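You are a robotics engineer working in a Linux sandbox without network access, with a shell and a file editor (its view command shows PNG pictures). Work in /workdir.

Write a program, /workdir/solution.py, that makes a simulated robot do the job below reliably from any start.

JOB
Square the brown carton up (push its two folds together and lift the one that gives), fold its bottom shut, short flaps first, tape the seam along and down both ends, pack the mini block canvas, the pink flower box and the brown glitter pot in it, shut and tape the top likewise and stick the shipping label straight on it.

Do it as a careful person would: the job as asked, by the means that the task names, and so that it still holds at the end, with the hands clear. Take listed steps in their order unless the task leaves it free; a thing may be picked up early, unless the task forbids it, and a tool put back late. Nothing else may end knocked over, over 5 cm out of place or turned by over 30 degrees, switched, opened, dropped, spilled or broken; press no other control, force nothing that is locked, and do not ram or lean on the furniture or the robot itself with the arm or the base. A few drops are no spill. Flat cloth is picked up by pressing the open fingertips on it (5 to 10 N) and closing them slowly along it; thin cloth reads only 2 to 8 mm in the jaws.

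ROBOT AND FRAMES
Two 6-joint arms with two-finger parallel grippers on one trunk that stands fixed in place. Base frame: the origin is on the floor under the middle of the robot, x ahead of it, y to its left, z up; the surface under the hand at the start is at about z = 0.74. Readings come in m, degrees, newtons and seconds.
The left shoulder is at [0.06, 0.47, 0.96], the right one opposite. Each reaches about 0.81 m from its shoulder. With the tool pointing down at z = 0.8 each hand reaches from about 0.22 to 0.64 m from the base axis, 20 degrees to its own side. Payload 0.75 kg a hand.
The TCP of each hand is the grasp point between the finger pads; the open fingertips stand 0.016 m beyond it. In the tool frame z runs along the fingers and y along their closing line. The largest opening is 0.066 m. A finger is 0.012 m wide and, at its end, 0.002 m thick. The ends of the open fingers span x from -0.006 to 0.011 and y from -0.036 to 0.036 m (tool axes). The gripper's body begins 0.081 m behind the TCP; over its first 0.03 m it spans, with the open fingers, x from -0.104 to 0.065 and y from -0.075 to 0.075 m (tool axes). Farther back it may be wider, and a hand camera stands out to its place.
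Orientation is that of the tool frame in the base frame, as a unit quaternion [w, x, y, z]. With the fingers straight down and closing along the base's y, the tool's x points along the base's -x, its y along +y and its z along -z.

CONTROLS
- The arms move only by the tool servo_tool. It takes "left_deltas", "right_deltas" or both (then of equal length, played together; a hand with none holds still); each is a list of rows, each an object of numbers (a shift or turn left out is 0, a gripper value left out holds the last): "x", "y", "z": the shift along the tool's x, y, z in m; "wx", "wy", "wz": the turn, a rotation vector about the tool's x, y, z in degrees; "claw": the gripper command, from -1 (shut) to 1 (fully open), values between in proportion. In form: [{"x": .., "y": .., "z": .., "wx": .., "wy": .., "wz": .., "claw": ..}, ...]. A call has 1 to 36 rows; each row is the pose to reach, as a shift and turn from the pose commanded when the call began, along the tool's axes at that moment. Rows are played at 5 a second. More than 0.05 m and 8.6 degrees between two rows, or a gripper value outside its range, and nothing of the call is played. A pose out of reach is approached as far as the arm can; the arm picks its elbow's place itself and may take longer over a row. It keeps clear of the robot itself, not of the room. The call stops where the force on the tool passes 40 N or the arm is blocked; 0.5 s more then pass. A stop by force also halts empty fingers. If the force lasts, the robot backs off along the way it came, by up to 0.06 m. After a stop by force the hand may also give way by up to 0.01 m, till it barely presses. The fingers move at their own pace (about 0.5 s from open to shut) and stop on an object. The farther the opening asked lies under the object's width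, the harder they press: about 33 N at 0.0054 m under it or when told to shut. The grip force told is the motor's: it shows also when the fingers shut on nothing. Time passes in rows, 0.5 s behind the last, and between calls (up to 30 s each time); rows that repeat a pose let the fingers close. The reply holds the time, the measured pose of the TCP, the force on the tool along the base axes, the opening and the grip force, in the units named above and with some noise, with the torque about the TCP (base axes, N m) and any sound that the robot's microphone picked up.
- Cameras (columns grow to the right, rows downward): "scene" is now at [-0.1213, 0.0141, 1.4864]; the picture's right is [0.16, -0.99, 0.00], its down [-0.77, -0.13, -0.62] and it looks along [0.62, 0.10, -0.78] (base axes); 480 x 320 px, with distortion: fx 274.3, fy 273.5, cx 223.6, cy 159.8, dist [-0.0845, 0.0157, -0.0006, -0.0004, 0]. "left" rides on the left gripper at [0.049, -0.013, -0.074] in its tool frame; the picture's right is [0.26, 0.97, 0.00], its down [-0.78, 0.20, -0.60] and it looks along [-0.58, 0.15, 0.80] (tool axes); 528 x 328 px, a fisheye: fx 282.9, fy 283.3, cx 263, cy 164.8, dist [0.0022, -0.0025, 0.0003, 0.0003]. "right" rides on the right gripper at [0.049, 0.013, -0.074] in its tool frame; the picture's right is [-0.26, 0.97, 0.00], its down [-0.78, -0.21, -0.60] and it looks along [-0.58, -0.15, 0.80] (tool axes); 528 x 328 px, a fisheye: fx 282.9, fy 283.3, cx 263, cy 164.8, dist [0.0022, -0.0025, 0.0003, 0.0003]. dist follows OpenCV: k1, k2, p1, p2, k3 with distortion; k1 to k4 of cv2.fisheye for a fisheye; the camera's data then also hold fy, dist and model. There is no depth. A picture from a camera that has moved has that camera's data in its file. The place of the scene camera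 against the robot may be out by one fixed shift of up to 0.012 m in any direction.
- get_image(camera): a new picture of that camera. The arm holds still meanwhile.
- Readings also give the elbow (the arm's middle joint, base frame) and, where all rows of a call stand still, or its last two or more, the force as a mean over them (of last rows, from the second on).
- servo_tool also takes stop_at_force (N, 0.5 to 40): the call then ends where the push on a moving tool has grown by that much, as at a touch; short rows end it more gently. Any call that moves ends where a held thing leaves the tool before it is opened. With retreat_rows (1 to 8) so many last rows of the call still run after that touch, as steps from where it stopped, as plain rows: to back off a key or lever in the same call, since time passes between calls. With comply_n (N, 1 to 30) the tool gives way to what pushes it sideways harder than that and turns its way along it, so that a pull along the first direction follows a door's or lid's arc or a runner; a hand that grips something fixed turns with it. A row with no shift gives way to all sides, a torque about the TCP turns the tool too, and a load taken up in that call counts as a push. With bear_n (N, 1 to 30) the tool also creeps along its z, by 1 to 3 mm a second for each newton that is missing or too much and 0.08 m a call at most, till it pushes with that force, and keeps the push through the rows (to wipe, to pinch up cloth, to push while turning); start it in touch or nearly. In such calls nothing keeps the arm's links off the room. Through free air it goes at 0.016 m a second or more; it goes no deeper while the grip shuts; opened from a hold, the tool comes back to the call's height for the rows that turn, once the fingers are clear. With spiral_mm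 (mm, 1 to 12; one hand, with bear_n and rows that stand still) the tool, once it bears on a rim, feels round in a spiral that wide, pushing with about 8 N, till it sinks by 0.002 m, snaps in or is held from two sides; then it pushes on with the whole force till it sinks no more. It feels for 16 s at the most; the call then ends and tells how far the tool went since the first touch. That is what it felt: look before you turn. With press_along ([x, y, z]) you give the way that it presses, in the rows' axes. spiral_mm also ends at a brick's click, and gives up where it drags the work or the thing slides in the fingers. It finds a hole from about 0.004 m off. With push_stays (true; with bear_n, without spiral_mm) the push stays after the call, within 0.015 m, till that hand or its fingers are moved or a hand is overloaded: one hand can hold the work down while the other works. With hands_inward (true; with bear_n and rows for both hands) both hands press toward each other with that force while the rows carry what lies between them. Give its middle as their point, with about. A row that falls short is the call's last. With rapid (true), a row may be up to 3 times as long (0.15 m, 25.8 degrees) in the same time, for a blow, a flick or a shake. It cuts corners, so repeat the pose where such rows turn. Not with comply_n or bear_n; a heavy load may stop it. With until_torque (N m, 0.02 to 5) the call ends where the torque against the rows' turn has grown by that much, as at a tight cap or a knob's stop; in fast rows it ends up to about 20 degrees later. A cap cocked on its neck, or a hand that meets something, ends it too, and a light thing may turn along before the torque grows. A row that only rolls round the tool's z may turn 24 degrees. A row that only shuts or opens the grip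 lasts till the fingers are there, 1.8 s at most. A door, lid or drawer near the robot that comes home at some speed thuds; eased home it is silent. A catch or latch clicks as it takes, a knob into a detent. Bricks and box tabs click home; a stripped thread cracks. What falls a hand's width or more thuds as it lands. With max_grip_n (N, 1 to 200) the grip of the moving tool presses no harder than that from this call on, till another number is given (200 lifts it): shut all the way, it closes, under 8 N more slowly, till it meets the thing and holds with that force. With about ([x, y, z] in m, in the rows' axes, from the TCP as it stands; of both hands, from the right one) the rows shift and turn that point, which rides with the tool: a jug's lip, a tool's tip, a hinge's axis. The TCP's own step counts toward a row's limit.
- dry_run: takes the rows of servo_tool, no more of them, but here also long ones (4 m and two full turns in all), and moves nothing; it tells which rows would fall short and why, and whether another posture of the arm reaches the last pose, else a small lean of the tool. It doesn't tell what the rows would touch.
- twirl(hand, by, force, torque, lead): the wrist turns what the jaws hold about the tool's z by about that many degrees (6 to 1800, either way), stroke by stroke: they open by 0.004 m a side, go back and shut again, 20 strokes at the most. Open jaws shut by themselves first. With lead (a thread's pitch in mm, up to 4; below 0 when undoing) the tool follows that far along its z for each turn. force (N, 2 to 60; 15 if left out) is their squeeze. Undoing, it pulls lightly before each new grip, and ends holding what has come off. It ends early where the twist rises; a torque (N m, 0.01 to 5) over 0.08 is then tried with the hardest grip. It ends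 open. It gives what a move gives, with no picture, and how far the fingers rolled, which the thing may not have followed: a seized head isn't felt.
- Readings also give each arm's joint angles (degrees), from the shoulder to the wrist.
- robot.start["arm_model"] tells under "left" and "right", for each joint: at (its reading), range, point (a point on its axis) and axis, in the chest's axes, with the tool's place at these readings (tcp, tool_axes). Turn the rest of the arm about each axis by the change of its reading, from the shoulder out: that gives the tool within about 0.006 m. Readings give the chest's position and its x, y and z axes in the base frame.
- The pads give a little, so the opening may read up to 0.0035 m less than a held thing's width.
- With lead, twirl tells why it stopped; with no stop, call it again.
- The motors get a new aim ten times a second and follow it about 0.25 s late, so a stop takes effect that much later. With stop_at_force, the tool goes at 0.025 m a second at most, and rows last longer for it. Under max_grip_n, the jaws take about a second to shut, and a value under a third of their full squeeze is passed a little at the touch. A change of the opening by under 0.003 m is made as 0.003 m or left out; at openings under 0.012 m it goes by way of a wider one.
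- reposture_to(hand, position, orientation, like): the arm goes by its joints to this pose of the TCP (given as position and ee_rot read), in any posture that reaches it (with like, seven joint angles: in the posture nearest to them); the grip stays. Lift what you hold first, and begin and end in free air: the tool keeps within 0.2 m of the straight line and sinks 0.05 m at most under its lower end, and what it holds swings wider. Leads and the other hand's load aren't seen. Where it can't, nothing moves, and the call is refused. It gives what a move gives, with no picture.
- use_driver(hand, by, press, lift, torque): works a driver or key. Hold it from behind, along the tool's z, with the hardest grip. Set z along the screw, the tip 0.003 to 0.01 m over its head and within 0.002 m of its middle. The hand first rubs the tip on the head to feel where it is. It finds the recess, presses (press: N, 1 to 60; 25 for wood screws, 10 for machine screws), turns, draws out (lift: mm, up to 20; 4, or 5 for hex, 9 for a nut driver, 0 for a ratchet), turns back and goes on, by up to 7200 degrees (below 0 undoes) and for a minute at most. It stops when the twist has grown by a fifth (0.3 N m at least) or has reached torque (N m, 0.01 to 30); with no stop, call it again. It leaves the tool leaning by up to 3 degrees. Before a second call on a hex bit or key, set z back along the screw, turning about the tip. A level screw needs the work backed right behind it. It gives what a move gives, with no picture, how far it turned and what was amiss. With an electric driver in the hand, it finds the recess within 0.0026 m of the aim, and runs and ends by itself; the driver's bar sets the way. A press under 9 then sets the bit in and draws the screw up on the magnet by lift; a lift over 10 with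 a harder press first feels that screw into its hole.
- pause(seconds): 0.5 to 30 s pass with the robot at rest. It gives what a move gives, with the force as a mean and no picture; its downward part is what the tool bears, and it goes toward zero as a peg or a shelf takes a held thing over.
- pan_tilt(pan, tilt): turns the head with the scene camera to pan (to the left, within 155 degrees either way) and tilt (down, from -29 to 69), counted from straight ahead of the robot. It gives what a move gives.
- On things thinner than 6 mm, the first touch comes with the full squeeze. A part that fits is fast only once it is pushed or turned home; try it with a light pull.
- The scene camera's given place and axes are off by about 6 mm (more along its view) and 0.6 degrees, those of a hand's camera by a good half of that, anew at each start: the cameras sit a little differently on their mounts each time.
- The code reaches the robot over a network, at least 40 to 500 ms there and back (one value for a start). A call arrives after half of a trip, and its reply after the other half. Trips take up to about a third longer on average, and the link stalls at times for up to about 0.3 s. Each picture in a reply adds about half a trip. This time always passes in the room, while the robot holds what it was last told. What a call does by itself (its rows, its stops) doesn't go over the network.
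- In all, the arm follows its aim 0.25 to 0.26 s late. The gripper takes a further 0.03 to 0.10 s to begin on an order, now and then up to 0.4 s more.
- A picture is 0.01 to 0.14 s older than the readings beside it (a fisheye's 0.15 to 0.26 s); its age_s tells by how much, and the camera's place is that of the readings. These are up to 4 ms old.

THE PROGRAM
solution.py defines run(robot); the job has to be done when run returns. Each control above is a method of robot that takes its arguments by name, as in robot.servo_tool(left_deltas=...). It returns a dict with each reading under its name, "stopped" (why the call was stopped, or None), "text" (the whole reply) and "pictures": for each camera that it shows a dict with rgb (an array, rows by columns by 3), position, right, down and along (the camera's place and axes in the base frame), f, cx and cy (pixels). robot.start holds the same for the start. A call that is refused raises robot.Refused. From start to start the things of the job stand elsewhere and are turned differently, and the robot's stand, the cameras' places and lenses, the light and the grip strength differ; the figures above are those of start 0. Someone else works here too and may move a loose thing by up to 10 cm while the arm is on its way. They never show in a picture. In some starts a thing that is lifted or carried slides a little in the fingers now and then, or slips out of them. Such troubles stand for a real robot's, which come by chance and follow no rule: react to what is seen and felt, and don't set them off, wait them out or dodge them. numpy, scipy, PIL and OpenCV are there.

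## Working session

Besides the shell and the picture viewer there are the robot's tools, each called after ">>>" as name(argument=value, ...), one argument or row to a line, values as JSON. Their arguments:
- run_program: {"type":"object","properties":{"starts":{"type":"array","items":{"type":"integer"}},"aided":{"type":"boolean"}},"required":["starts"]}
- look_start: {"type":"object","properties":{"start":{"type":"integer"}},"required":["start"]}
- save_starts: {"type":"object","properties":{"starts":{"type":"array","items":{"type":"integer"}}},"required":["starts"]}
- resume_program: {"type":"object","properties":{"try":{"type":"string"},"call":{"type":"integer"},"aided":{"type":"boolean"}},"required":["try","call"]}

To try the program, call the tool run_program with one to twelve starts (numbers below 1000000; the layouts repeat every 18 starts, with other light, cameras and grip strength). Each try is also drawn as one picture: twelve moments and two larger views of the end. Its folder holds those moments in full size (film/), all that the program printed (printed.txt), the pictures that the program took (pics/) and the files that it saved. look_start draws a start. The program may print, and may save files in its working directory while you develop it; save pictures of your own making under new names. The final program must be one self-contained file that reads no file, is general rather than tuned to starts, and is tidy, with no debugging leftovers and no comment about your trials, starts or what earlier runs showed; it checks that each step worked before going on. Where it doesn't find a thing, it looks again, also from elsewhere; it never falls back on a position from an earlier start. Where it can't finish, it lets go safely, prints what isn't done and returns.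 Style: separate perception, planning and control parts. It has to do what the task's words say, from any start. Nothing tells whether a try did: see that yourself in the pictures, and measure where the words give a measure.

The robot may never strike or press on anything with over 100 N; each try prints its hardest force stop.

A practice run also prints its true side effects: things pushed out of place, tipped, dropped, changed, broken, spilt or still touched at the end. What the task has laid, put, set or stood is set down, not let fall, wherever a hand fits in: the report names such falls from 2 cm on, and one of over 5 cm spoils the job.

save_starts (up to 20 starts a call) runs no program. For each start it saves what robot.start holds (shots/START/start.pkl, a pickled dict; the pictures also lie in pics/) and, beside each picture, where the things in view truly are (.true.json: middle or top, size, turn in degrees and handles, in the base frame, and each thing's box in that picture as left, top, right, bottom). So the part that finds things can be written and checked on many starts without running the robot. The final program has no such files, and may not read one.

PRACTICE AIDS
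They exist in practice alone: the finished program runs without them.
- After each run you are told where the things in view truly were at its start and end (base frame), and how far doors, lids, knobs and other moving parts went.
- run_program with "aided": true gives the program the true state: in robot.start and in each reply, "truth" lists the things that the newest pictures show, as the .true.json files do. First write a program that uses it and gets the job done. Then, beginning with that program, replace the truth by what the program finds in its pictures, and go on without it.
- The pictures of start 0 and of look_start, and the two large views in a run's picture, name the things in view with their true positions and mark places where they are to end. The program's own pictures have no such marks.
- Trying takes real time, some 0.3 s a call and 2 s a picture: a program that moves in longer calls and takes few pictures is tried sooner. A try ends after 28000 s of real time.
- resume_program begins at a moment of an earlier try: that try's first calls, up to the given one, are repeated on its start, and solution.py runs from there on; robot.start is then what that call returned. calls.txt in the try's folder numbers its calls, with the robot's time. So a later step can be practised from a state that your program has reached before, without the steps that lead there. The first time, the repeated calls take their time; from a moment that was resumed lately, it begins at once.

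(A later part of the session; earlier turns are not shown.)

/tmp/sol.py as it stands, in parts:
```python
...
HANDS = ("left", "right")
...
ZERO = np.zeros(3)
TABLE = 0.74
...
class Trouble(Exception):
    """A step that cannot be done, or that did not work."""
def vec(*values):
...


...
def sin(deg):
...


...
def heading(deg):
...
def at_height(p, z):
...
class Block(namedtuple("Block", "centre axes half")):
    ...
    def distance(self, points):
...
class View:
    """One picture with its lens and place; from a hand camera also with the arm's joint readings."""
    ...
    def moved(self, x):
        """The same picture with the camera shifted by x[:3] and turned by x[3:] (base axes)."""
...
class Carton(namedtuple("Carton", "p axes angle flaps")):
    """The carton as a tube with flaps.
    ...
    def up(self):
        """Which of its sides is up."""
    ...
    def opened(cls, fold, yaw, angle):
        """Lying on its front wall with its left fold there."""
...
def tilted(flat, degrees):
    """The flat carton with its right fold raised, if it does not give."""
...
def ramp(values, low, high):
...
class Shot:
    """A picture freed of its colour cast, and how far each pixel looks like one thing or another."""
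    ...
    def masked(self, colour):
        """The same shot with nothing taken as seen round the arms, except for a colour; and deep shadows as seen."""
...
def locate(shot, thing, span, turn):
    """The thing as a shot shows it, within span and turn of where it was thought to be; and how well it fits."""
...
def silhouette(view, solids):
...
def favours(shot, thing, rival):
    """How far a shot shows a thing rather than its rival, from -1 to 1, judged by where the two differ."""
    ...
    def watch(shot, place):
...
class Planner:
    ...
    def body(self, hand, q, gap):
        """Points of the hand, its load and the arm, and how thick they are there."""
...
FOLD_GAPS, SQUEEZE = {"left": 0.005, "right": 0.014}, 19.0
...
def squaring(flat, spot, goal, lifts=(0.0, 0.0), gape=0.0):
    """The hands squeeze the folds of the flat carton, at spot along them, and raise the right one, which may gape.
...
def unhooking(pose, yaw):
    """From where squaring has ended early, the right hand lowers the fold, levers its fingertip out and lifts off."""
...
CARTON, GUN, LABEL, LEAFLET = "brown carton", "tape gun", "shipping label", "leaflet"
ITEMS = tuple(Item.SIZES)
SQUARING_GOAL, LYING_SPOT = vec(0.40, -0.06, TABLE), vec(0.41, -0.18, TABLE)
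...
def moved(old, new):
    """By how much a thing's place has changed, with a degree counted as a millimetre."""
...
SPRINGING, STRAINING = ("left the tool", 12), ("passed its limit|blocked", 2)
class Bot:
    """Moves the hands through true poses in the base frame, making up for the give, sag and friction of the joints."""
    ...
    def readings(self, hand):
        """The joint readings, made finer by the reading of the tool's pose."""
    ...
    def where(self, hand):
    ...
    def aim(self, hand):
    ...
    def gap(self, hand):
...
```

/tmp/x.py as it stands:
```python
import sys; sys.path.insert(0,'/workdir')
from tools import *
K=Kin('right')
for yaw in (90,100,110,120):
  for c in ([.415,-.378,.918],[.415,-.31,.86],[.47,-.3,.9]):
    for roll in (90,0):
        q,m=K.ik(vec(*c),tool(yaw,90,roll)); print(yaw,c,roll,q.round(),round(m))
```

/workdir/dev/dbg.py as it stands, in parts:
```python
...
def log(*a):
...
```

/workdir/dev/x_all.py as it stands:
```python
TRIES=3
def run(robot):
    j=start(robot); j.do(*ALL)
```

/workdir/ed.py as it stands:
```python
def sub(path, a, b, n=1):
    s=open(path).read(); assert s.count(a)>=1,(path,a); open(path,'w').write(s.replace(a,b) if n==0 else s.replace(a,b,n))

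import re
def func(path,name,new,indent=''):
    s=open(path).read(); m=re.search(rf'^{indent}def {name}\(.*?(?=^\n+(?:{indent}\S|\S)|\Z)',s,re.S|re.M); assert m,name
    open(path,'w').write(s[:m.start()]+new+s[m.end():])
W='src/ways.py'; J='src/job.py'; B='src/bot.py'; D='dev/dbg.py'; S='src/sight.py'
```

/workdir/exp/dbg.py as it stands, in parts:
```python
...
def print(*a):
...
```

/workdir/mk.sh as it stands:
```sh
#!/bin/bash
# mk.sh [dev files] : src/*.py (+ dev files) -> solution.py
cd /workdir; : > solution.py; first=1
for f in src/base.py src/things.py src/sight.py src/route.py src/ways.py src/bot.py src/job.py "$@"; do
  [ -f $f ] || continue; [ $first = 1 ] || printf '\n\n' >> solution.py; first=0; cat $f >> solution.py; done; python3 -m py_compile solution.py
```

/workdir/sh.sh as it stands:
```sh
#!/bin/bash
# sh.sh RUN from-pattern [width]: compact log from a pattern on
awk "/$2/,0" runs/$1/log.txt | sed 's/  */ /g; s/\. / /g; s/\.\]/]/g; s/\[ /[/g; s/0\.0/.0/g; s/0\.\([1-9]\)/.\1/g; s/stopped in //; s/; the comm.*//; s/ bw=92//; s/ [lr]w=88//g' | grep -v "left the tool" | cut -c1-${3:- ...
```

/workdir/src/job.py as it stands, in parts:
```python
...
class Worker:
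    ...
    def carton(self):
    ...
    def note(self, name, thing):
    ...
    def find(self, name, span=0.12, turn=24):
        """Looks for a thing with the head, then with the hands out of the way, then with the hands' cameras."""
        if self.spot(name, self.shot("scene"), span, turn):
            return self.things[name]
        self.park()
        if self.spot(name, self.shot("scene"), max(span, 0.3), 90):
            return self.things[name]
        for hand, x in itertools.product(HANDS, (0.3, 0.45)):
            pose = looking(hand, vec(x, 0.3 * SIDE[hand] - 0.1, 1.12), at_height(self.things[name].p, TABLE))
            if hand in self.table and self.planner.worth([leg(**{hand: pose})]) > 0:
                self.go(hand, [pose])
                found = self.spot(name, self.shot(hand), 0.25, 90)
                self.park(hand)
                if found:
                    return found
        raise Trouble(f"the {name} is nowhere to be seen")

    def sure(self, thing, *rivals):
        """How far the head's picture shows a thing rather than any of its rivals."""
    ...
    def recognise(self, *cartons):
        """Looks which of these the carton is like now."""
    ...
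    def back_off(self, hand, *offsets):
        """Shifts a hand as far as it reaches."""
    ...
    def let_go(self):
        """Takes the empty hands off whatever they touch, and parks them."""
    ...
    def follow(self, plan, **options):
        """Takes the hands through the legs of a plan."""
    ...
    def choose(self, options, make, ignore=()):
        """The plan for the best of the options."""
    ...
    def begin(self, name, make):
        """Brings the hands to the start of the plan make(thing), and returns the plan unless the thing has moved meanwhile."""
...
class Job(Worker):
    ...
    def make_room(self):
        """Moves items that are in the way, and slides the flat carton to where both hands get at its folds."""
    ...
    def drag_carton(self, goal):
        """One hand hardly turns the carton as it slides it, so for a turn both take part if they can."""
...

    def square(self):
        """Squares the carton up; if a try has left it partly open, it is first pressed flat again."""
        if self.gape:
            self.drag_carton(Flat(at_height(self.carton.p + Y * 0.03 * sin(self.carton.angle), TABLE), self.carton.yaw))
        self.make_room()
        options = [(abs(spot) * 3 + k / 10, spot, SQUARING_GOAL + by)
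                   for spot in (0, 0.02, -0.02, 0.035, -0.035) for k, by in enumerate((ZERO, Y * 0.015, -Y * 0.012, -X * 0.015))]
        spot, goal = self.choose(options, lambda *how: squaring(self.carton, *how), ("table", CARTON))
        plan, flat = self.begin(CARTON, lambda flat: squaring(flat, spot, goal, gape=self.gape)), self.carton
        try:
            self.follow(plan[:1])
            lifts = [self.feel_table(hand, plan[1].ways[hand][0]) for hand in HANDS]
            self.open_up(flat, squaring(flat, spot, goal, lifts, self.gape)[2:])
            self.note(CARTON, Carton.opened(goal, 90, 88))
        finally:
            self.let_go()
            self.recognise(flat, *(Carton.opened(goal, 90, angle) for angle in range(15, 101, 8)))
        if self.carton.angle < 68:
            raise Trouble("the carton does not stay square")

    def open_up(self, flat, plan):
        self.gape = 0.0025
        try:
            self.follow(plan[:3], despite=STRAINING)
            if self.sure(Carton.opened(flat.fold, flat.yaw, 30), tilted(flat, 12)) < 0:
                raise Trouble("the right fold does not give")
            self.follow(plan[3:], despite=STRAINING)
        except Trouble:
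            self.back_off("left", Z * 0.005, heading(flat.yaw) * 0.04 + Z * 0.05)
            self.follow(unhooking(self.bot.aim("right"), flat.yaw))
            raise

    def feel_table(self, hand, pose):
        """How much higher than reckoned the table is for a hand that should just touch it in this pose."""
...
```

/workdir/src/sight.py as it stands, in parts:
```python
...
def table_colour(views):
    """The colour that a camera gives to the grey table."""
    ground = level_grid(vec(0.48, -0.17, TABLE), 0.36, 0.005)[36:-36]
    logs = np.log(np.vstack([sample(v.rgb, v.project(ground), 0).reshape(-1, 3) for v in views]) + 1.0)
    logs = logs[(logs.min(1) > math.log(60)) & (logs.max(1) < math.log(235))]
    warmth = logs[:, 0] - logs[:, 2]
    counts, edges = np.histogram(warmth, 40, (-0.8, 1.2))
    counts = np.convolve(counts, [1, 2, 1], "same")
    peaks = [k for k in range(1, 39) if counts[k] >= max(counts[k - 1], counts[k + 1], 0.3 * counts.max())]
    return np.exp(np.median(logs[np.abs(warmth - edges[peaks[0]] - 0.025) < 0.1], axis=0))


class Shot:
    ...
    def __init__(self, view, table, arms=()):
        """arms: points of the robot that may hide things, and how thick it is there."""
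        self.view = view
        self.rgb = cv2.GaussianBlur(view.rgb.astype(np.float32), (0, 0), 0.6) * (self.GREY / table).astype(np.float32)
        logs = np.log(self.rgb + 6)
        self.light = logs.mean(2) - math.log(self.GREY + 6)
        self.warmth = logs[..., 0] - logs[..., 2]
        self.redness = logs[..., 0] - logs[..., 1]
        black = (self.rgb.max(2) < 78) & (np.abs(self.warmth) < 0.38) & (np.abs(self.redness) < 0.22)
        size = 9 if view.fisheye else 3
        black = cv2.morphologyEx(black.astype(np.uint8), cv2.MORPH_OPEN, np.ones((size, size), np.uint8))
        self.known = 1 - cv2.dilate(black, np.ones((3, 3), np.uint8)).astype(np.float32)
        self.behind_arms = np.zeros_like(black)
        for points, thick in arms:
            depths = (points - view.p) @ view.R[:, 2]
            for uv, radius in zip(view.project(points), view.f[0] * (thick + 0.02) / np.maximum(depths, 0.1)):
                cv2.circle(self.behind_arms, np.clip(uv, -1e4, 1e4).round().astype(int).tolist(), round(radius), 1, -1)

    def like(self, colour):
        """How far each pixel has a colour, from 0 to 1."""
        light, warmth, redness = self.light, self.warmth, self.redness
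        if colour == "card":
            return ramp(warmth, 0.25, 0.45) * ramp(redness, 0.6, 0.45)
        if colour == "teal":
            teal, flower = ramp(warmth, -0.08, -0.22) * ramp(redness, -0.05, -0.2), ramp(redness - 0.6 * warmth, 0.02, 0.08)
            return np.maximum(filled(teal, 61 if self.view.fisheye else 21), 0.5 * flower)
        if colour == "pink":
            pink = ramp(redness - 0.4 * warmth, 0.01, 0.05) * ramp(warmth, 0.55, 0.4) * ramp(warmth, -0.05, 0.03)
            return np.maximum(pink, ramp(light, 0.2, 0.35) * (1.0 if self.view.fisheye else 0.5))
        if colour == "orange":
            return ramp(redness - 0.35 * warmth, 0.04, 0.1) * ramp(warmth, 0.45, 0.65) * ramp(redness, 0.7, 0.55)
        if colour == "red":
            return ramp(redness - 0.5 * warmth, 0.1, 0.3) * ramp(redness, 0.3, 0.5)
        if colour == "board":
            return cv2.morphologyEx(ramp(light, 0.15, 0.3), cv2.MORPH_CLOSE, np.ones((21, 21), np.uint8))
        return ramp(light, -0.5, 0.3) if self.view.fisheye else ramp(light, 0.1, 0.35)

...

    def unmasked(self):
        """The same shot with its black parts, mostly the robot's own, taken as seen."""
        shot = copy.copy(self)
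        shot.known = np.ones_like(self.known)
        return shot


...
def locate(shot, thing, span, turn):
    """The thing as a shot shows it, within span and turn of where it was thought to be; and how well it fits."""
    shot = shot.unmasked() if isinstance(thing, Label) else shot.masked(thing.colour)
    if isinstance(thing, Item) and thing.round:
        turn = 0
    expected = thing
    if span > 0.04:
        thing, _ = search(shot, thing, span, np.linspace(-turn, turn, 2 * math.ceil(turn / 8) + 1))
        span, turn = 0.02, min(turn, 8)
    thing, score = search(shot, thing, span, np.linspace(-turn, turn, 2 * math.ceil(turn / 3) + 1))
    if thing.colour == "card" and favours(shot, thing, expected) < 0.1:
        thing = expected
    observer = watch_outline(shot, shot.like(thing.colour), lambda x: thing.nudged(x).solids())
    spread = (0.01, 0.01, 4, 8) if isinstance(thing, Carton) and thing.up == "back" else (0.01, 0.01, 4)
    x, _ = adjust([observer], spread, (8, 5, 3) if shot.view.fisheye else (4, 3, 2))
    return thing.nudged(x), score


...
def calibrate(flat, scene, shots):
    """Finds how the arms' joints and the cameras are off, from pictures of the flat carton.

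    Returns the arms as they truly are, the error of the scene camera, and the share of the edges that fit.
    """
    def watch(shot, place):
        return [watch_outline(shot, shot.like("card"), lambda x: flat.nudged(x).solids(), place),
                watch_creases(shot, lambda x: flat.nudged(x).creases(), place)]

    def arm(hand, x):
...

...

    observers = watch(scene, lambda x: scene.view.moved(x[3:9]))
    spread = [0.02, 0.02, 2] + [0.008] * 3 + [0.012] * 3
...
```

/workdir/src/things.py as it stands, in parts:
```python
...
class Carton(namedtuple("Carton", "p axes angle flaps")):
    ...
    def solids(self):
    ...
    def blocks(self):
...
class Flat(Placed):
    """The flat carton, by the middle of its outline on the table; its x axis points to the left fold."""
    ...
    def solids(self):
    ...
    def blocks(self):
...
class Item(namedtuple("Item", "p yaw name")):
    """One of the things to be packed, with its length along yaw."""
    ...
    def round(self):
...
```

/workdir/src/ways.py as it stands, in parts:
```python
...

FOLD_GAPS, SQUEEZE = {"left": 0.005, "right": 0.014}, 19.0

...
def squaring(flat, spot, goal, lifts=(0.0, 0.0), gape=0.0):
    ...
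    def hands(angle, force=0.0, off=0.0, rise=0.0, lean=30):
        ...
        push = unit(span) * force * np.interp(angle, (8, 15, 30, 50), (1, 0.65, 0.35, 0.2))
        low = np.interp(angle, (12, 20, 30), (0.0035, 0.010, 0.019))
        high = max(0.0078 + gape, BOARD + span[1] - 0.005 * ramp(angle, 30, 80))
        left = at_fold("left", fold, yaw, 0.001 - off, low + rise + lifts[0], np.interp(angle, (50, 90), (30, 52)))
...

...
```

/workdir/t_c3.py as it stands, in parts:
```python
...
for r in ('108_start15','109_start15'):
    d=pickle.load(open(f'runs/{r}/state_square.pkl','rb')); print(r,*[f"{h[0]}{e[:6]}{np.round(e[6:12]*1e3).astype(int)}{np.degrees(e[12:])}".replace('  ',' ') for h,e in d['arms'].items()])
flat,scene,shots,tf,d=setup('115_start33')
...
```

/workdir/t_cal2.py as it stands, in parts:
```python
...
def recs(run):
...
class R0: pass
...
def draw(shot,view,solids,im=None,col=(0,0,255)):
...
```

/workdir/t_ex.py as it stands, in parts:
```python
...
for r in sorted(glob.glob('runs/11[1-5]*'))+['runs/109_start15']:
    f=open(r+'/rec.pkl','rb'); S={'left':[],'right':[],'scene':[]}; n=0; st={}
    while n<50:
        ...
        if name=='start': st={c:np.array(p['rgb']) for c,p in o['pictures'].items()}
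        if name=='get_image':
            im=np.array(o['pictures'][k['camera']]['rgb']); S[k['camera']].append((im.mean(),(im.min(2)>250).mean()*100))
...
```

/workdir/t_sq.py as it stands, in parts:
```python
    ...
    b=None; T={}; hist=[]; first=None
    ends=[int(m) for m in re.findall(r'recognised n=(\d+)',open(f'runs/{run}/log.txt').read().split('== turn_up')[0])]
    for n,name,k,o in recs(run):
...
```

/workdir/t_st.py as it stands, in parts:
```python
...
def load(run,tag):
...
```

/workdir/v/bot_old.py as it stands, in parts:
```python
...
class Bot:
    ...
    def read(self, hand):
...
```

```bash
cd /workdir && python3 - <<'EOF'
from ed import *
sub(S,"logs = logs[(logs.min(1) > math.log(60)) & (logs.max(1) < math.log(235))]","logs = logs[(logs.min(1) > np.percentile(logs[logs > 0], 90) - 1.2) & (logs.max(1) < math.log(245))]")
sub(S,"""        self.light = logs.mean(2) - math.log(self.GREY + 6)
""","""        self.clipped = ramp(view.rgb.astype(np.float32), 240, 252)
        self.light = logs.mean(2) - math.log(self.GREY + 6)
        self.light += self.clipped.min(2) * np.maximum(0.4 - self.light, 0)
""")
sub(S,"""            return ramp(redness - 0.35 * warmth, 0.04, 0.1) * ramp(warmth, 0.45, 0.65) * ramp(redness, 0.7, 0.55)
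""","""            reddish = np.maximum(ramp(redness - 0.35 * warmth, 0.04, 0.1), self.clipped[..., 0] * ramp(redness, 0.22, 0.27))
            return reddish * ramp(warmth, 0.45, 0.65) * ramp(redness, 0.7, 0.55)
""")
EOF
export OMP_NUM_THREADS=1 OPENBLAS_NUM_THREADS=1; python3 t_ex3.py scene,left,right 2>&1 | grep -v "label\|canvas\|eaflet"; sed -n 410,453p src/ways.py; sed -n 1,75p src/route.py
```

```text
left er pot 60 med 0.80 maxerr 38 turn 0 worst 126:0.59/29mm/t171 134:0.63/15mm/t176 159:0.67/16mm/t196 137:0.67/7mm/t201 105:0.67/9mm/t159 139:0.68/17mm/t164
left er box 73 med 0.75 maxerr 45 turn 9 worst 129:0.42/27mm/t171 130:0.48/19mm/t178 192:0.53/8mm/t185 156:0.53/8mm/t164 188:0.56/12mm/t173 104:0.57/7mm/t185
right er pot 39 med 0.79 maxerr 74 turn 0 worst 119:0.09/64mm/t149 101:0.51/63mm/t179 190:0.52/4mm/t174 191:0.52/74mm/t155 173:0.53/64mm/t181 172:0.55/13mm/t192
right er box 10 med 0.71 maxerr 32 turn 4 worst 107:0.53/13mm/t180 120:0.56/32mm/t170 153:0.57/25mm/t182 111:0.67/12mm/t167 154:0.67/30mm/t164 189:0.71/17mm/t166
right pe gun 9 med 0.58 maxerr 52 turn 6 worst 188:0.50/46mm/t155 166:0.53/18mm/t166 186:0.57/15mm/t163 112:0.57/29mm/t177 113:0.58/22mm/t190 106:0.72/41mm/t156
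scene er pot 88 med 0.77 maxerr 33 turn 0 worst 156:0.63/13mm/t164 184:0.64/13mm/t131 146:0.65/17mm/t154 113:0.67/14mm/t205 126:0.68/13mm/t151 192:0.70/10mm/t172
scene er box 94 med 0.64 maxerr 33 turn 13 worst 188:0.44/15mm/t165 196:0.44/17mm/t144 179:0.46/13mm/t180 131:0.47/5mm/t175 137:0.47/12mm/t184 106:0.49/13mm/t148
scene pe gun 26 med 0.78 maxerr 25 turn 2 worst 114:0.72/13mm/t154 156:0.72/13mm/t164 112:0.72/6mm/t166 192:0.73/23mm/t172 196:0.74/22mm/t144 186:0.74/5mm/t146
def nearness(blocks, others):
    points = np.vstack([block.points(0.02) for block in blocks])
    return min(other.distance(points).min() for other in others)


def moved(old, new):
    """By how much a thing's place has changed, with a degree counted as a millimetre."""
    return max(apart(old.p, new.p), abs(wrap(new.yaw - old.yaw)) / 1000)


def leeway(item, swept, hand):
    """How far an item stays off the blocks that the carton sweeps and the points that a hand passes."""
    return min(item.blocks()[0].distance(hand).min(), nearness(item.blocks(), swept + WORK_ROOM))


def clearing(planner, flat, items):
    """Where to slide the flat carton before it is squared up; and the room needed for both, as arguments for leeway."""
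    def cost_of(goal):
        return 0.2 * (goal is not flat) + moved(flat, goal) + max(0.0, abs(goal.yaw - 90) - 10) / 15

    fixed = planner.blocks(ignore=("table", CARTON) + ITEMS)
    best, top = None, -np.inf
    goals = [Flat(vec(x, y, TABLE), yaw) for x in (0.39, 0.41, 0.43) for y in np.arange(-0.23, -0.1, 0.02) for yaw in (86, 95)]
    for goal in sorted([flat] + goals, key=cost_of):
        cost, by = cost_of(goal), vec(*(goal.p - flat.p)[:2], goal.yaw - flat.yaw)
        if 1 - cost <= top + 0.05:
            break
        swept = [flat.nudged(by * t).blocks()[0] for t in (0.25, 0.5, 0.75, 1)] if by.any() else []
        if swept and any(nearness(swept, [block]) < min(0.012, nearness(flat.blocks(), [block]) - 0.001) for block in fixed):
            continue
        for spot in (0, 0.03, -0.03):
            plan = squaring(goal, spot, SQUARING_GOAL)
            value = planner.worth(plan, ("table", CARTON) + ITEMS, top + cost) - cost - abs(spot)
            if value > top:
                line = planner.track("left", joined(plan)["left"]).joints[::2]
                room = swept, np.vstack([planner.body("left", q, FOLD_GAPS["left"])[0] for q in line])
                value -= 0.3 * sum(leeway(item, *room) < 0.008 for item in items)
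                if value > top:
                    best, top = (goal, room), value
    if best is None:
        raise Trouble("there is no room to square the carton up")
    return best


# ======================================================================================
# Planning: reach, clearance and routes
# ======================================================================================

PALM = np.vstack([Block.spanning(low, high).points(0.026) for low, high in (
    ((-0.023, -0.075, -0.10), (0.023, 0.075, -0.075)),  # rail
    ((0.038, -0.025, -0.095), (0.063, 0.025, -0.072)),  # camera
    ((-0.12, -0.026, -0.14), (-0.065, 0.026, -0.095)),  # bracket
    ((-0.04, -0.026, -0.2), (0.02, 0.026, -0.125)))])  # body
FINGER = np.array([(0.0065, 0.001, 0.015), (-0.003, 0.001, 0.015), (0.002, 0.008, 0.0), (0.002, 0.014, -0.018),
                   (0.014, 0.004, -0.018), (-0.015, 0.004, -0.018), (0, 0.023, -0.04), (0.03, 0.01, -0.055),
                   (-0.031, 0.01, -0.058), (0, 0.038, -0.057)])
HOME = {"left": Pose(vec(0.30, 0.30, 1.0), tool(-25, 20)), "right": Pose(vec(0.32, -0.50, 1.02), tool(0, 20))}

# The joint angles along a way, how far they stay inside their ranges (degrees) and how far the arm stays off things (m).
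Track = namedtuple("Track", "joints margin clearance")

# A plan is a list of legs: for each hand that moves its poses, which the hands pass in step; and how fast.
Leg = namedtuple("Leg", "ways pace")


def leg(left=None, right=None, **pace):
    return Leg({hand: way if isinstance(way, list) else [way] for hand, way in zip(HANDS, (left, right)) if way}, pace)


def both(way_of, **pace):
    return leg(way_of("left"), way_of("right"), **pace)


def joined(plan):
    ways = {hand: [pose for part in plan for pose in part.ways.get(hand, [])] for hand in HANDS}
    return {hand: poses for hand, poses in ways.items() if poses}


def looking(hand, eye, target, roll=0.0):
    """The pose in which the hand's camera is at eye and has the target just beyond the fingertips."""
    d = unit(target - eye)
    sight = unit(vec(-0.42, 0.14 * SIDE[hand], 0.9))
    R = tool(bearing(d), math.degrees(math.acos(-d[2])), roll) @ rot(np.cross(sight, Z), math.degrees(math.acos(sight[2])))
    return tip_at(eye, R, (0.049, -0.013 * SIDE[hand], -0.074), OPEN)


def joint_line(start, end, count=41):
    """A line between two postures on which the forearm rolls only while the wrist is bent."""
    t = np.linspace(0, 1, count)
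    line = start + (end - start) * t[:, None]
    if np.abs(line[:, 4]).max() < 20 and abs(end[3] - start[3]) > 10:
        line[:, 4] += np.copysign(25, line[count // 2, 4]) * np.sin(np.pi * t)
    rolled = np.cumsum(np.clip(np.abs(line[:, 4]) - 6, 0.01, 20) * (t > 0))
    lag = (rolled / rolled[-1] - t) * (end[3] - start[3])
    line[:, 3] += lag
    line[:, 5] = np.clip(line[:, 5] - lag, -172, 172)
    line[[0, -1]] = start, end
    return line


class Planner:
    """Knows what stands where, and judges ways for the hands by their reach and their clearance."""

    def __init__(self, arms):
        self.arms = arms
        self.load = {hand: np.zeros((0, 3)) for hand in HANDS}
        self.things = {"table": [Block.spanning((0, -2, 0), (2, 2, TABLE))],
                       "platform": [Block.spanning((-1, -2, 0), (0.2, 2, 0.83))]}

    def blocks(self, ignore=()):
        return [block for name, blocks in self.things.items() if name not in ignore for block in blocks]

    def room(self, points, ignore=()):
        return min(block.distance(points).min() for block in self.blocks(ignore))

    def body(self, hand, q, gap):
        """Points of the hand, its load and the arm, and how thick they are there."""
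        p, R, joints, _ = self.arms[hand].chain(q)
        finger = FINGER + Y * gap / 2
```

```bash
cd /workdir && sed -n '/^class Item/,/^class Gun/p' src/things.py | head -40; cat > t_c4.py <<'EOF'
from t_cal2 import *
for run,N in(('115_start24',(59,60,65)),('117_start24',(63,64))):
    W,pl=load(run,'open')
    for n,name,k,o in recs(run):
        if name=='start': r=R0(); r.start=o; b=Bot(r); b.arms.update(pl.arms); T={t['name']:t for t in o['truth']}; t=T[ITEMS[0]]
        b.now.update(o)
        if n in N:
            P=pl.body('left',b.readings('left')+b.arms['left'].offset,.005)[0]; blk=Item(at_height(vec(*t['centre']),TABLE),t['yaw']+90,ITEMS[0]).blocks()[0]; d=blk.distance(P); H=b.where('left')
            print(run,n,[(round(d[i]*1e3),np.round((P[i]-H.p)@H.R*1e3).astype(int).tolist(),np.round(P[i]*1e3).astype(int).tolist()) for i in d.argsort()[:3]],o['left_ft_torque'])
print(t)
EOF
python3 t_c4.py
```

```text
class Item(namedtuple("Item", "p yaw name")):
    """One of the things to be packed, with its length along yaw."""
    SIZES = {"mini block canvas": (0.0795, 0.0555, 0.0255), "pink flower box": (0.0895, 0.052, 0.0335),
             "brown glitter pot": (0.0515, 0.0515, 0.04)}

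    @property
    def colour(self):
        return dict(zip(self.SIZES, ("teal", "pink", "orange")))[self.name]

    @property
    def size(self):
        return vec(*self.SIZES[self.name])

    @property
    def round(self):
        return self.name.endswith("pot")

    def nudged(self, x):
        return self._replace(p=self.p + vec(x[0], x[1], 0), yaw=self.yaw + x[2])

    def blocks(self):
        return [Block(self.p + Z * self.size[2] / 2, rot(Z, self.yaw), self.size / 2)]

    def solids(self):
        """What shows its colour: all of a block, the lid of the pot."""
        length, _, height = self.size
        return [self.p + cylinder(0, 0, length / 2, height - 0.0135, height)] if self.round else [corners(self.blocks()[0])]


class Gun(namedtuple("Gun", "p R")):
115_start24 59 [(7, [2, 16, -18], [353, 152, 772]), (12, [14, 7, -18], [341, 143, 777]), (12, [2, 11, 0], [353, 138, 760])] [0.0, 0.12, 0.07]
115_start24 60 [(6, [2, 17, -18], [354, 151, 771]), (11, [14, 7, -18], [342, 142, 776]), (13, [2, 11, 0], [354, 137, 758])] [0.05, 0.27, -0.17]
115_start24 65 [(6, [2, 16, -18], [357, 148, 766]), (8, [14, 6, -18], [345, 140, 771]), (15, [0, 26, -40], [358, 167, 780])] [0.15, 0.39, -0.1]
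117_start24 63 [(12, [2, 16, -18], [370, 151, 764]), (12, [14, 7, -18], [358, 142, 769]), (13, [0, 25, -40], [372, 170, 778])] [0.04, 0.21, -0.23]
117_start24 64 [(12, [2, 16, -18], [370, 151, 764]), (12, [14, 7, -18], [358, 142, 769]), (13, [0, 26, -40], [372, 169, 778])] [0.14, 0.11, -0.13]
{'name': 'mini block canvas', 'centre': [0.35, 0.185, 0.757], 'size': [0.056, 0.08, 0.035], 'yaw': 127.0, 'tilt': 0, 'foot_top_z': [0.74, 0.775]}
```

```bash
cd /workdir && sed -n '/^class Flat/,/^def tilted/p' src/things.py | head -48; sed -n '/def worth/,/def route/p' src/route.py; cat > t_c5.py <<'EOF'
from t_cal2 import *
def scene_at(run,N,tag='square'):
    d=pickle.load(open(f'/workdir/runs/{run}/state_{tag}.pkl','rb')); W,pl=load(run,tag)
    for n,name,k,o in recs(run):
        if name=='start': r=R0(); r.start=o; b=Bot(r); b.arms.update(pl.arms)
        b.now.update(o)
        if n==N: return Shot(View(o['pictures']['scene'],None).moved(d['vars']['head']),d['vars']['table']['scene'],[pl.body(h,b.readings(h)+b.arms[h].offset,b.gap(h)) for h in HANDS])
if __name__=='__main__':
    ims=[]
    for run,N,f in(('115_start24',54,Flat(vec(.378,-.08,TABLE),90.5)),('115_start45',165,Flat(vec(.382,-.262,TABLE),90))):
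        sh=scene_at(run,N); g,sc=locate(sh,f,.12,24); print(g,sc,favours(sh,g,f))
        im=draw(sh,sh.view,g.solids()); im=draw(sh,sh.view,f.solids(),im,(0,255,0))
        ims.append(cv2.resize(im[140:280,120:400],None,fx=2.6,fy=2.6))
    cv2.imwrite('v/a.png',np.hstack(ims)[...,::-1])
EOF
python3 t_c5.py
```

```text
class Flat(Placed):
    """The flat carton, by the middle of its outline on the table; its x axis points to the left fold."""
    FOLD, CREASE, HIGH, LOW = (LENGTH + WIDTH) / 2, (LENGTH - WIDTH) / 2, 0.0128, 0.0073
    colour, angle = "card", 0.0

    @property
    def fold(self):
        return self.at((self.FOLD, 0, 0))

    def nudged(self, x):
        return Flat(*super().nudged(x))

    def solids(self):
        def sheet(near, far, half, heights):
            return self.at([(x, y, z) for x, top in zip((near, far), heights) for y in (-half, half) for z in (top - BOARD, top)])
        wall, flap, legs = self.FOLD + 0.0005, self.FOLD - 0.0026, LEGS + 0.0008
        level, sloping = (self.HIGH, self.HIGH), (self.HIGH, self.LOW)
        return [sheet(-flap, self.CREASE, legs, level), sheet(-wall, self.CREASE, LONG_HINGE, level),
                sheet(self.CREASE, flap, legs - BOARD, sloping), sheet(self.CREASE, wall, SHORT_HINGE, sloping),
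                sheet(-self.CREASE, flap, legs, (BOARD, BOARD))]

    def creases(self):
        """The ends of the lines that show on its upper side."""
        lines = [((self.CREASE, -0.13, self.HIGH - 0.0005), (self.CREASE, 0.13, self.HIGH - 0.0005))]
        for s in (1, -1):
            lines.append(((-self.FOLD, s * LONG_HINGE, self.HIGH), (self.CREASE, s * LONG_HINGE, self.HIGH)))
            lines.append(((self.CREASE, s * SHORT_HINGE, self.HIGH), (self.FOLD, s * SHORT_HINGE, self.LOW)))
        return self.at(lines)

    def blocks(self):
        return [Block.spanning((-self.FOLD, -LEGS, 0), (self.FOLD, LEGS, self.HIGH)).placed(self.p, self.R)]


def tilted(flat, degrees):
    def worth(self, plan, ignore=(), floor=-np.inf):
        """1 for a plan with room to spare; below 0 for one that is out of reach or runs into something."""
        value = 1.0
        for hand, poses in joined(plan).items():
            track = self.track(hand, poses, ignore=ignore)
            value = min(value, (track.margin - 2) / 10, (track.margin - 2) / 3, track.clearance / 0.012)
            if value <= floor:
                break
        return value

    def best(self, options, make, ignore=()):
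        """Of the options (cost, arguments for make), the one whose plan is worth most: its worth and its arguments."""
        chosen, top = None, -np.inf
        for cost, *arguments in sorted(options, key=lambda option: option[0]):
            if 1 - cost <= top + 0.05:
                break
            value = self.worth(make(*arguments), ignore, top + cost)
            if value - cost > top:
                chosen, top = (value, arguments), value - cost
        return chosen

    def route(self, hand, start, end, gap, other):
Flat(p=array([ 0.354, -0.081,  0.74 ]), yaw=np.float64(90.55142924121053)) 0.7779050469398499 0.30599755
Flat(p=array([ 0.382, -0.262,  0.74 ]), yaw=np.float64(90.19549221943801)) 0.7525092363357544 0.21413523
```

View /workdir/v/a.png

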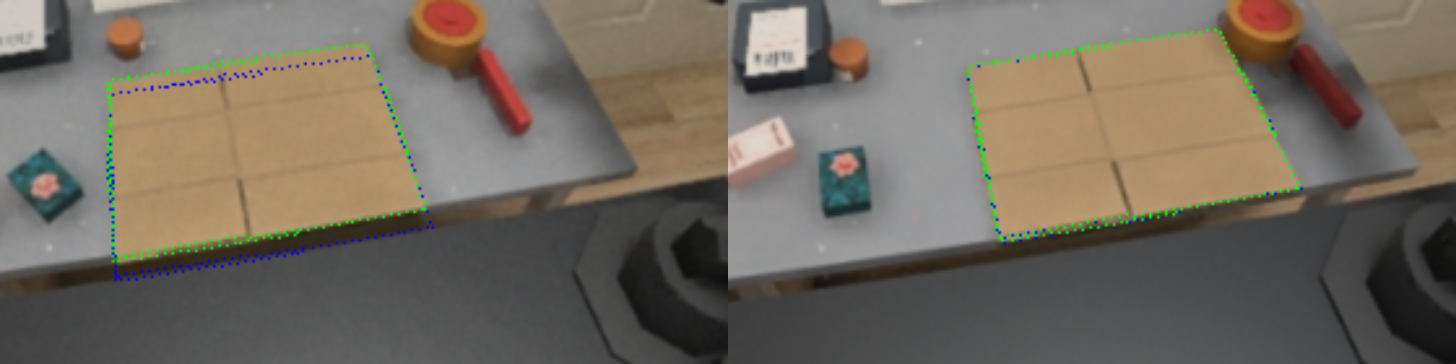

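```bash
cd /workdir && cp -r src old/src115 && python3 - <<'EOF'
from ed import *
sub(S,'''    def unmasked(self):''','''    def lit(self):
        """The same shot with no colour in its dark parts, such as the wooden floor under the table."""
        shot = copy.copy(self)
        shot.warmth = self.warmth * ramp(self.light, -1.0, -0.6)
        return shot

    def without(self, things):
        """The same shot with nothing taken as seen where these things are."""
        shot = copy.copy(self)
        hidden = silhouette(self.view, [solid for thing in things for solid in thing.solids()])
        shot.known = self.known * (1 - cv2.dilate(hidden, np.ones((5, 5), np.uint8)))
        return shot

    def unmasked(self):''')
sub(S,'''    if isinstance(thing, Item) and thing.round:
        turn = 0
''','''    if isinstance(thing, Flat):
        shot = shot.lit()
    if isinstance(thing, Item) and thing.round:
        turn = 0
''')
sub(S,"observers = watch(scene, lambda","observers = watch(scene.lit(), lambda")
sub(J,"found = self.spot(name, self.shot(hand), 0.25, 90)","""pale = [self.things[other] for other in (LEAFLET, LABEL) if other != name and other in self.planner.things]
                found = self.spot(name, self.shot(hand).without(pale), 0.25, 90)""")
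sub(W,"return min(item.blocks()[0].distance(hand).min(), near","return min(item.blocks()[0].distance(hand).min() - 0.006, near")
sub(W,'FOLD_GAPS, SQUEEZE = {"left": 0.005, "right": 0.014}, 19.0','FOLD_GAPS, SQUEEZE = {"left": 0.0032, "right": 0.015}, 18.0')
sub(W,"(0.0035, 0.010, 0.019))","(0.0026, 0.009, 0.019))")
sub(W,"high = max(0.0078 + gape,","high = max(0.0083 + gape,")
func(J,'square','''def square(self):
    """Squares the carton up. After a failure it is first pressed flat again, and the right fold is met higher or lower."""
    if self.failures:
        self.gape = max(self.gape, 0.0022 * (self.carton.angle > 0))
        self.drag_carton(Flat(at_height(self.carton.p + Y * 0.03 * sin(self.carton.angle), TABLE), self.carton.yaw))
    self.make_room()
    gape = self.gape + (0, 0.0007, -0.0007, 0.002, 0)[self.failures]
    options = [(abs(spot) * 3 + k / 10, spot, SQUARING_GOAL + by)
               for spot in (0, 0.02, -0.02, 0.035, -0.035) for k, by in enumerate((ZERO, Y * 0.015, -Y * 0.012, -X * 0.015))]
    spot, goal = self.choose(options, lambda *how: squaring(self.carton, *how), ("table", CARTON))
    plan, flat = self.begin(CARTON, lambda flat: squaring(flat, spot, goal, gape=gape)), self.carton
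    try:
        self.follow(plan[:1])
        lifts = [self.feel_table(hand, plan[1].ways[hand][0]) for hand in HANDS]
        self.open_up(flat, squaring(flat, spot, goal, lifts, gape)[2:])
        self.note(CARTON, Carton.opened(goal, 90, 88))
    finally:
        self.let_go()
        self.recognise(flat, *(Carton.opened(goal, 90, angle) for angle in range(15, 101, 8)))
    if self.carton.angle < 68:
        raise Trouble("the carton does not stay square")
''','    ')
func(J,'open_up','''def open_up(self, flat, plan):
    try:
        self.follow(plan[:3], despite=STRAINING)
        if self.sure(Carton.opened(flat.fold, flat.yaw, 30), tilted(flat, 12), flat) < 0.1:
            raise Trouble("the right fold does not give")
        self.follow(plan[3:], despite=STRAINING)
    except Trouble:
        self.back_off("left", Z * 0.005, heading(flat.yaw) * 0.04 + Z * 0.05)
        self.follow(unhooking(self.bot.aim("right"), flat.yaw), despite=SPRINGING)
        raise
''','    ')
EOF
sed -n '/def square/,/def feel_table/p' src/job.py | head -12; cat > t_c6.py <<'EOF'
from t_c5 import *
import glob,re
from multiprocessing import Pool
def one(r):
    run=r[5:]; L=open(r+'/log.txt').read().split('== turn_up')[0]; out=run[:3]+'/'+run[9:]
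    d=pickle.load(open(f'{r}/state_square.pkl','rb')); W,pl=load(run,'square'); hist=0; errs=[]; f=open(r+'/rec.pkl','rb'); n=0; N=max(map(int,re.findall(r'recognised n=(\d+)',L)))
    while n<N:
        name,k,o=pickle.load(f)
        if name=='note':
            if o[0]=='spot' and o[2]=='Flat' and n>d['n']:
                flat,sc=locate(sh,Flat(*o[3]),.12,24); errs.append((moved(flat,Flat(*o[4]))*1e3,sc))
            continue
        if name=='start': r0=R0(); r0.start=o; b=Bot(r0); b.arms.update(pl.arms); continue
        n+=1; b.now.update(o); hist+=1
        if name=='get_image':
            if k['camera']=='scene':
                sh=Shot(View(o['pictures']['scene'],None).moved(d['vars']['head']),d['vars']['table']['scene'],[pl.body(h,b.readings(h)+b.arms[h].offset,b.gap(h)) for h in HANDS])
                if hist>13: s=sh.masked('card'); c=Carton.opened(flat.fold,flat.yaw,30); out+=f" {favours(s,c,tilted(flat,12)):.2f},{favours(s,c,flat):.2f}"
            hist=0
    return out+f" d{max(e[0] for e in errs):.0f} s{min(e[1] for e in errs):.2f}"
print(' | '.join(Pool(2).map(one,sorted(glob.glob('runs/11[1235]*')))).replace('0.','.'))
EOF
export OMP_NUM_THREADS=1 OPENBLAS_NUM_THREADS=1; python3 t_c6.py
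```

```text
def square(self):
    """Squares the carton up. After a failure it is first pressed flat again, and the right fold is met higher or lower."""
    if self.failures:
        self.gape = max(self.gape, 0.0022 * (self.carton.angle > 0))
        self.drag_carton(Flat(at_height(self.carton.p + Y * 0.03 * sin(self.carton.angle), TABLE), self.carton.yaw))
    self.make_room()
    gape = self.gape + (0, 0.0007, -0.0007, 0.002, 0)[self.failures]
    options = [(abs(spot) * 3 + k / 10, spot, SQUARING_GOAL + by)
               for spot in (0, 0.02, -0.02, 0.035, -0.035) for k, by in enumerate((ZERO, Y * 0.015, -Y * 0.012, -X * 0.015))]
    spot, goal = self.choose(options, lambda *how: squaring(self.carton, *how), ("table", CARTON))
    plan, flat = self.begin(CARTON, lambda flat: squaring(flat, spot, goal, gape=gape)), self.carton
    try:
111/12 .55,.70 d1 s.76 | 111/17 .47,.83 d0 s.85 | 111/22 .35,.75 d0 s.75 | 111/27 .50,.83 d0 s.77 | 111/29 .40,.87 d0 s.86 | 111/8 .51,.83 d0 s.58 | 112/19 .36,.84 d0 s.80 | 112/23 .35,.84 d0 s.74 | 112/26 .56,.86 d0 s.61 | 112/27 .52,.84 d0 s.77 | 112/30 .48,.70 d1 s.77 | 112/35 .53,.88 d0 s.87 | 113/18 .37,.83 d0 s.76 | 113/19 .39,.84 d0 s.80 | 113/20 .35,.81 d0 s.79 | 113/21 .46,.87 d0 s.86 | 113/26 .54,.86 d0 s.60 | 113/35 .56,.85 d0 s.87 | 115/24 -.27,.60 -.60,.47 -.37,.46 d25 s.75 | 115/25 .37,.75 d0 s.78 | 115/28 .41,.81 d0 s.77 | 115/31 .39,.86 d0 s.86 | 115/32 .46,.72 d0 s.79 | 115/33 .12,-.91 -.57,.39 -.77,.40 d0 s.64 | 115/34 .51,.77 d1 s.73 | 115/44 .49,.87 d0 s.62 | 115/45 -.70,.34 .05,-.82 -.86,.29 d26 s.70
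```

```bash
cd /workdir; for s in 31 34 44; do echo "= $s"; ./sh.sh 115_start$s "" 130 | grep -B7 -A1 "^TROUBLE"; done; python3 t_rt.py 115 | cut -c1-170
```

```text
= 31
= 34
 roll steer -> [n5 d4] []
 TP box [391 -189 797] yaw11.1 up[-0 0] roller [-61 14 12] tilt65 |d|95 btf=90 ftf=90 ltf=98 rtf=94 
 roll [.02 .012 60 2 -7 ] -> [27 -5 7] [-3 -9 2] rip, rip
 roll steer -> [n-2 d2] []
 TP box [391 -188 798] yaw11.6 up[-0 0] roller [23 7 10] tilt58 |d|95 btf=90 ftf=90 ltf=98 
 roll [.085 .012 50 2 -6 ] -> [94 -4 5] [-1 -13 0] rip, rip
 gun slip [4 9 1] 2 true lean 7 [-0 -3 3]
TROUBLE n=582 t=1219 the tape gun has slipped in the hand
 gun slip [2 9 1] 2 true lean 5 [9 3 1]
= 44
 TP box [393 -186 797] yaw113.4 up[-0 -0] roller [-53 19 13] tilt67 |d|95 btf=89 ftf=90 ltf=96 rtf=99 
 roll [.02 .012 60 2 -7 ] -> [25 -3 12] [-1 -9 4] snap, rip, rip
 TP box [393 -186 797] yaw113.4 up[-0 -0] roller [30 11 12] tilt59 |d|95 btf=90 ftf=90 ltf=96 rtf=99 
 roll steer -> [n-1 d5] []
 TP box [393 -186 797] yaw113.6 up[-0 -0] roller [30 11 12] tilt59 |d|95 btf=90 ftf=90 ltf=96 rtf=99 
 roll [.085 .012 50 2 -6 ] -> [90 -3 11] [-0 -12 2] rip, rip
 gun slip [11 9 0] 5 true lean 7 [-1 -5 -3]
TROUBLE n=593 t=1094 the tape gun has slipped in the hand
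 gun slip [3 9 1] 5 true lean 7 [11 6 -3]
115/25 1  126,52 119,52r 116,49 114,41 112,28r 111,15r | 64 65 68 3 -1
115/25 2  127,53 117,53r 113,53 111,43 110,31r 108,18r | 44 44 42 37 34
115/28 1  126,52 120,52r 119,50 118,40 117,28r 116,14r | 64 64 63 40 -1
115/28 2  127,53 121,53r 119,50 117,42 116,29r 116,16r | 40 39 39 35 34
115/31 1  126,51 120,50r 118,47 115,40 114,27r 114,15r | 48 48 47 25 -1
115/31 2  127,53r 118,53 116,51 115,42 114,30r 113,18r | 41 41 40 39 37
115/32 1  130,50 118,48r 115,46 114,40r 111,27 110,15r | 69 67 71 62 -1
115/32 2  132,51 119,52r 118,49 117,41r 115,29 115,17r | 45 43 41 37 35
115/34 1  129,52 112,52r 109,48 103,41 101,27r 102,15r | 57 58 58 55 2
115/34 2  130,53 114,53r 105,51 100,43r 100,30 100,16r 130,54 115,54r 105,52 100,43r 100,30 100,17r | 44 43 40 40 35
115/44 1  134,51 119,50r 117,46 117,38r 116,28 116,15r | 69 67 70 69 4
115/44 2  137,53 122,54r 120,52 117,43 114,30r 110,17r 135,54 121,55r 117,52 116,44 108,31r 105,19r | 45 45 42 41 36
```

```bash
cd /workdir && grep -a -B4 -A2 "TROUBLE\|!!" runs/115_start31/log.txt | cut -c1-140 | head -20; cp dev/x_all.py dev/x.py; sed -i 's/^TRIES=3/TRIES=4/' dev/x.py; ./mk.sh dev/dbg.py dev/x.py
```

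```text
   see n=136 carton [ 0.395 -0.181] 99 s0.82 err[ 3.  5. -1.] 0 tilt0 bw=92 lBf=59 lw=88 rw=88
   see n=142 carton [ 0.402 -0.183] 98 s0.85 err[ 5.  5. -1.] -1 tilt0 bw=93 lBf=59 lw=87 rBf=47 rw=87
   see n=144 carton [ 0.402 -0.183] 98 s0.88 err[ 4.  5. -1.] -0 tilt0 bw=93 lBf=59 lw=87 rBf=47 rw=87
   see n=146 carton [ 0.402 -0.183] 98 s0.84 err[ 5.  4. -1.] -0 tilt0 bw=93 lBf=59 lw=87 rBf=47 rw=87
   !! call 149 STOP stopped in row 7 (right hand): the held thing left the tool; the commanded pose is now the measured one
   !! call 151 STOP stopped in row 3 (right hand): the held thing left the tool; the commanded pose is now the measured one
   see n=154 carton [ 0.4  -0.19] 98 s0.84 err[ 5.  4. -1.] -1 tilt0 bw=93 lBf=59 lw=87 rBf=116 rw=87
   see n=156 carton [ 0.399 -0.19 ] 98 s0.79 err[ 4.  5. -1.] -1 tilt0 bw=93 lBf=59 lw=87 rBf=116 rw=87
   !! call 159 STOP stopped in row 7 (right hand): the held thing left the tool; the commanded pose is now the measured one
   !! call 161 STOP stopped in row 2 (right hand): the held thing left the tool; the commanded pose is now the measured one
   !! call 162 STOP stopped in row 1 (right hand): the held thing left the tool; the commanded pose is now the measured one
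   see n=166 carton [ 0.393 -0.177] 97 s0.88 err[ 4.  4. -1.] -0 tilt0 bw=92 lw=88 rBf=96 rw=88
== fold_long_flaps t=326 n=167
--
   see n=403 er pot* [0.339 0.241] -60 s0.82 err[-1.  5.  0.] 0
   see n=413 er pot [0.331 0.014] 0 s0.75 err[-1.  5.  0.] 0
   choose 0.57 [np.float64(15.0), 12] 0s
   see n=415 er pot* [0.331 0.012] 0 s0.72 err[-1.  3.  0.] 0
   !! call 420 STOP stopped in row 5 (right hand): the held thing left the tool; the commanded pose is now the measured one
TROUBLE n=420 t=794 a hand was stopped (stopped in row 5 (right hand): the held thing left the tool; the commanded pose is now the measured 
```

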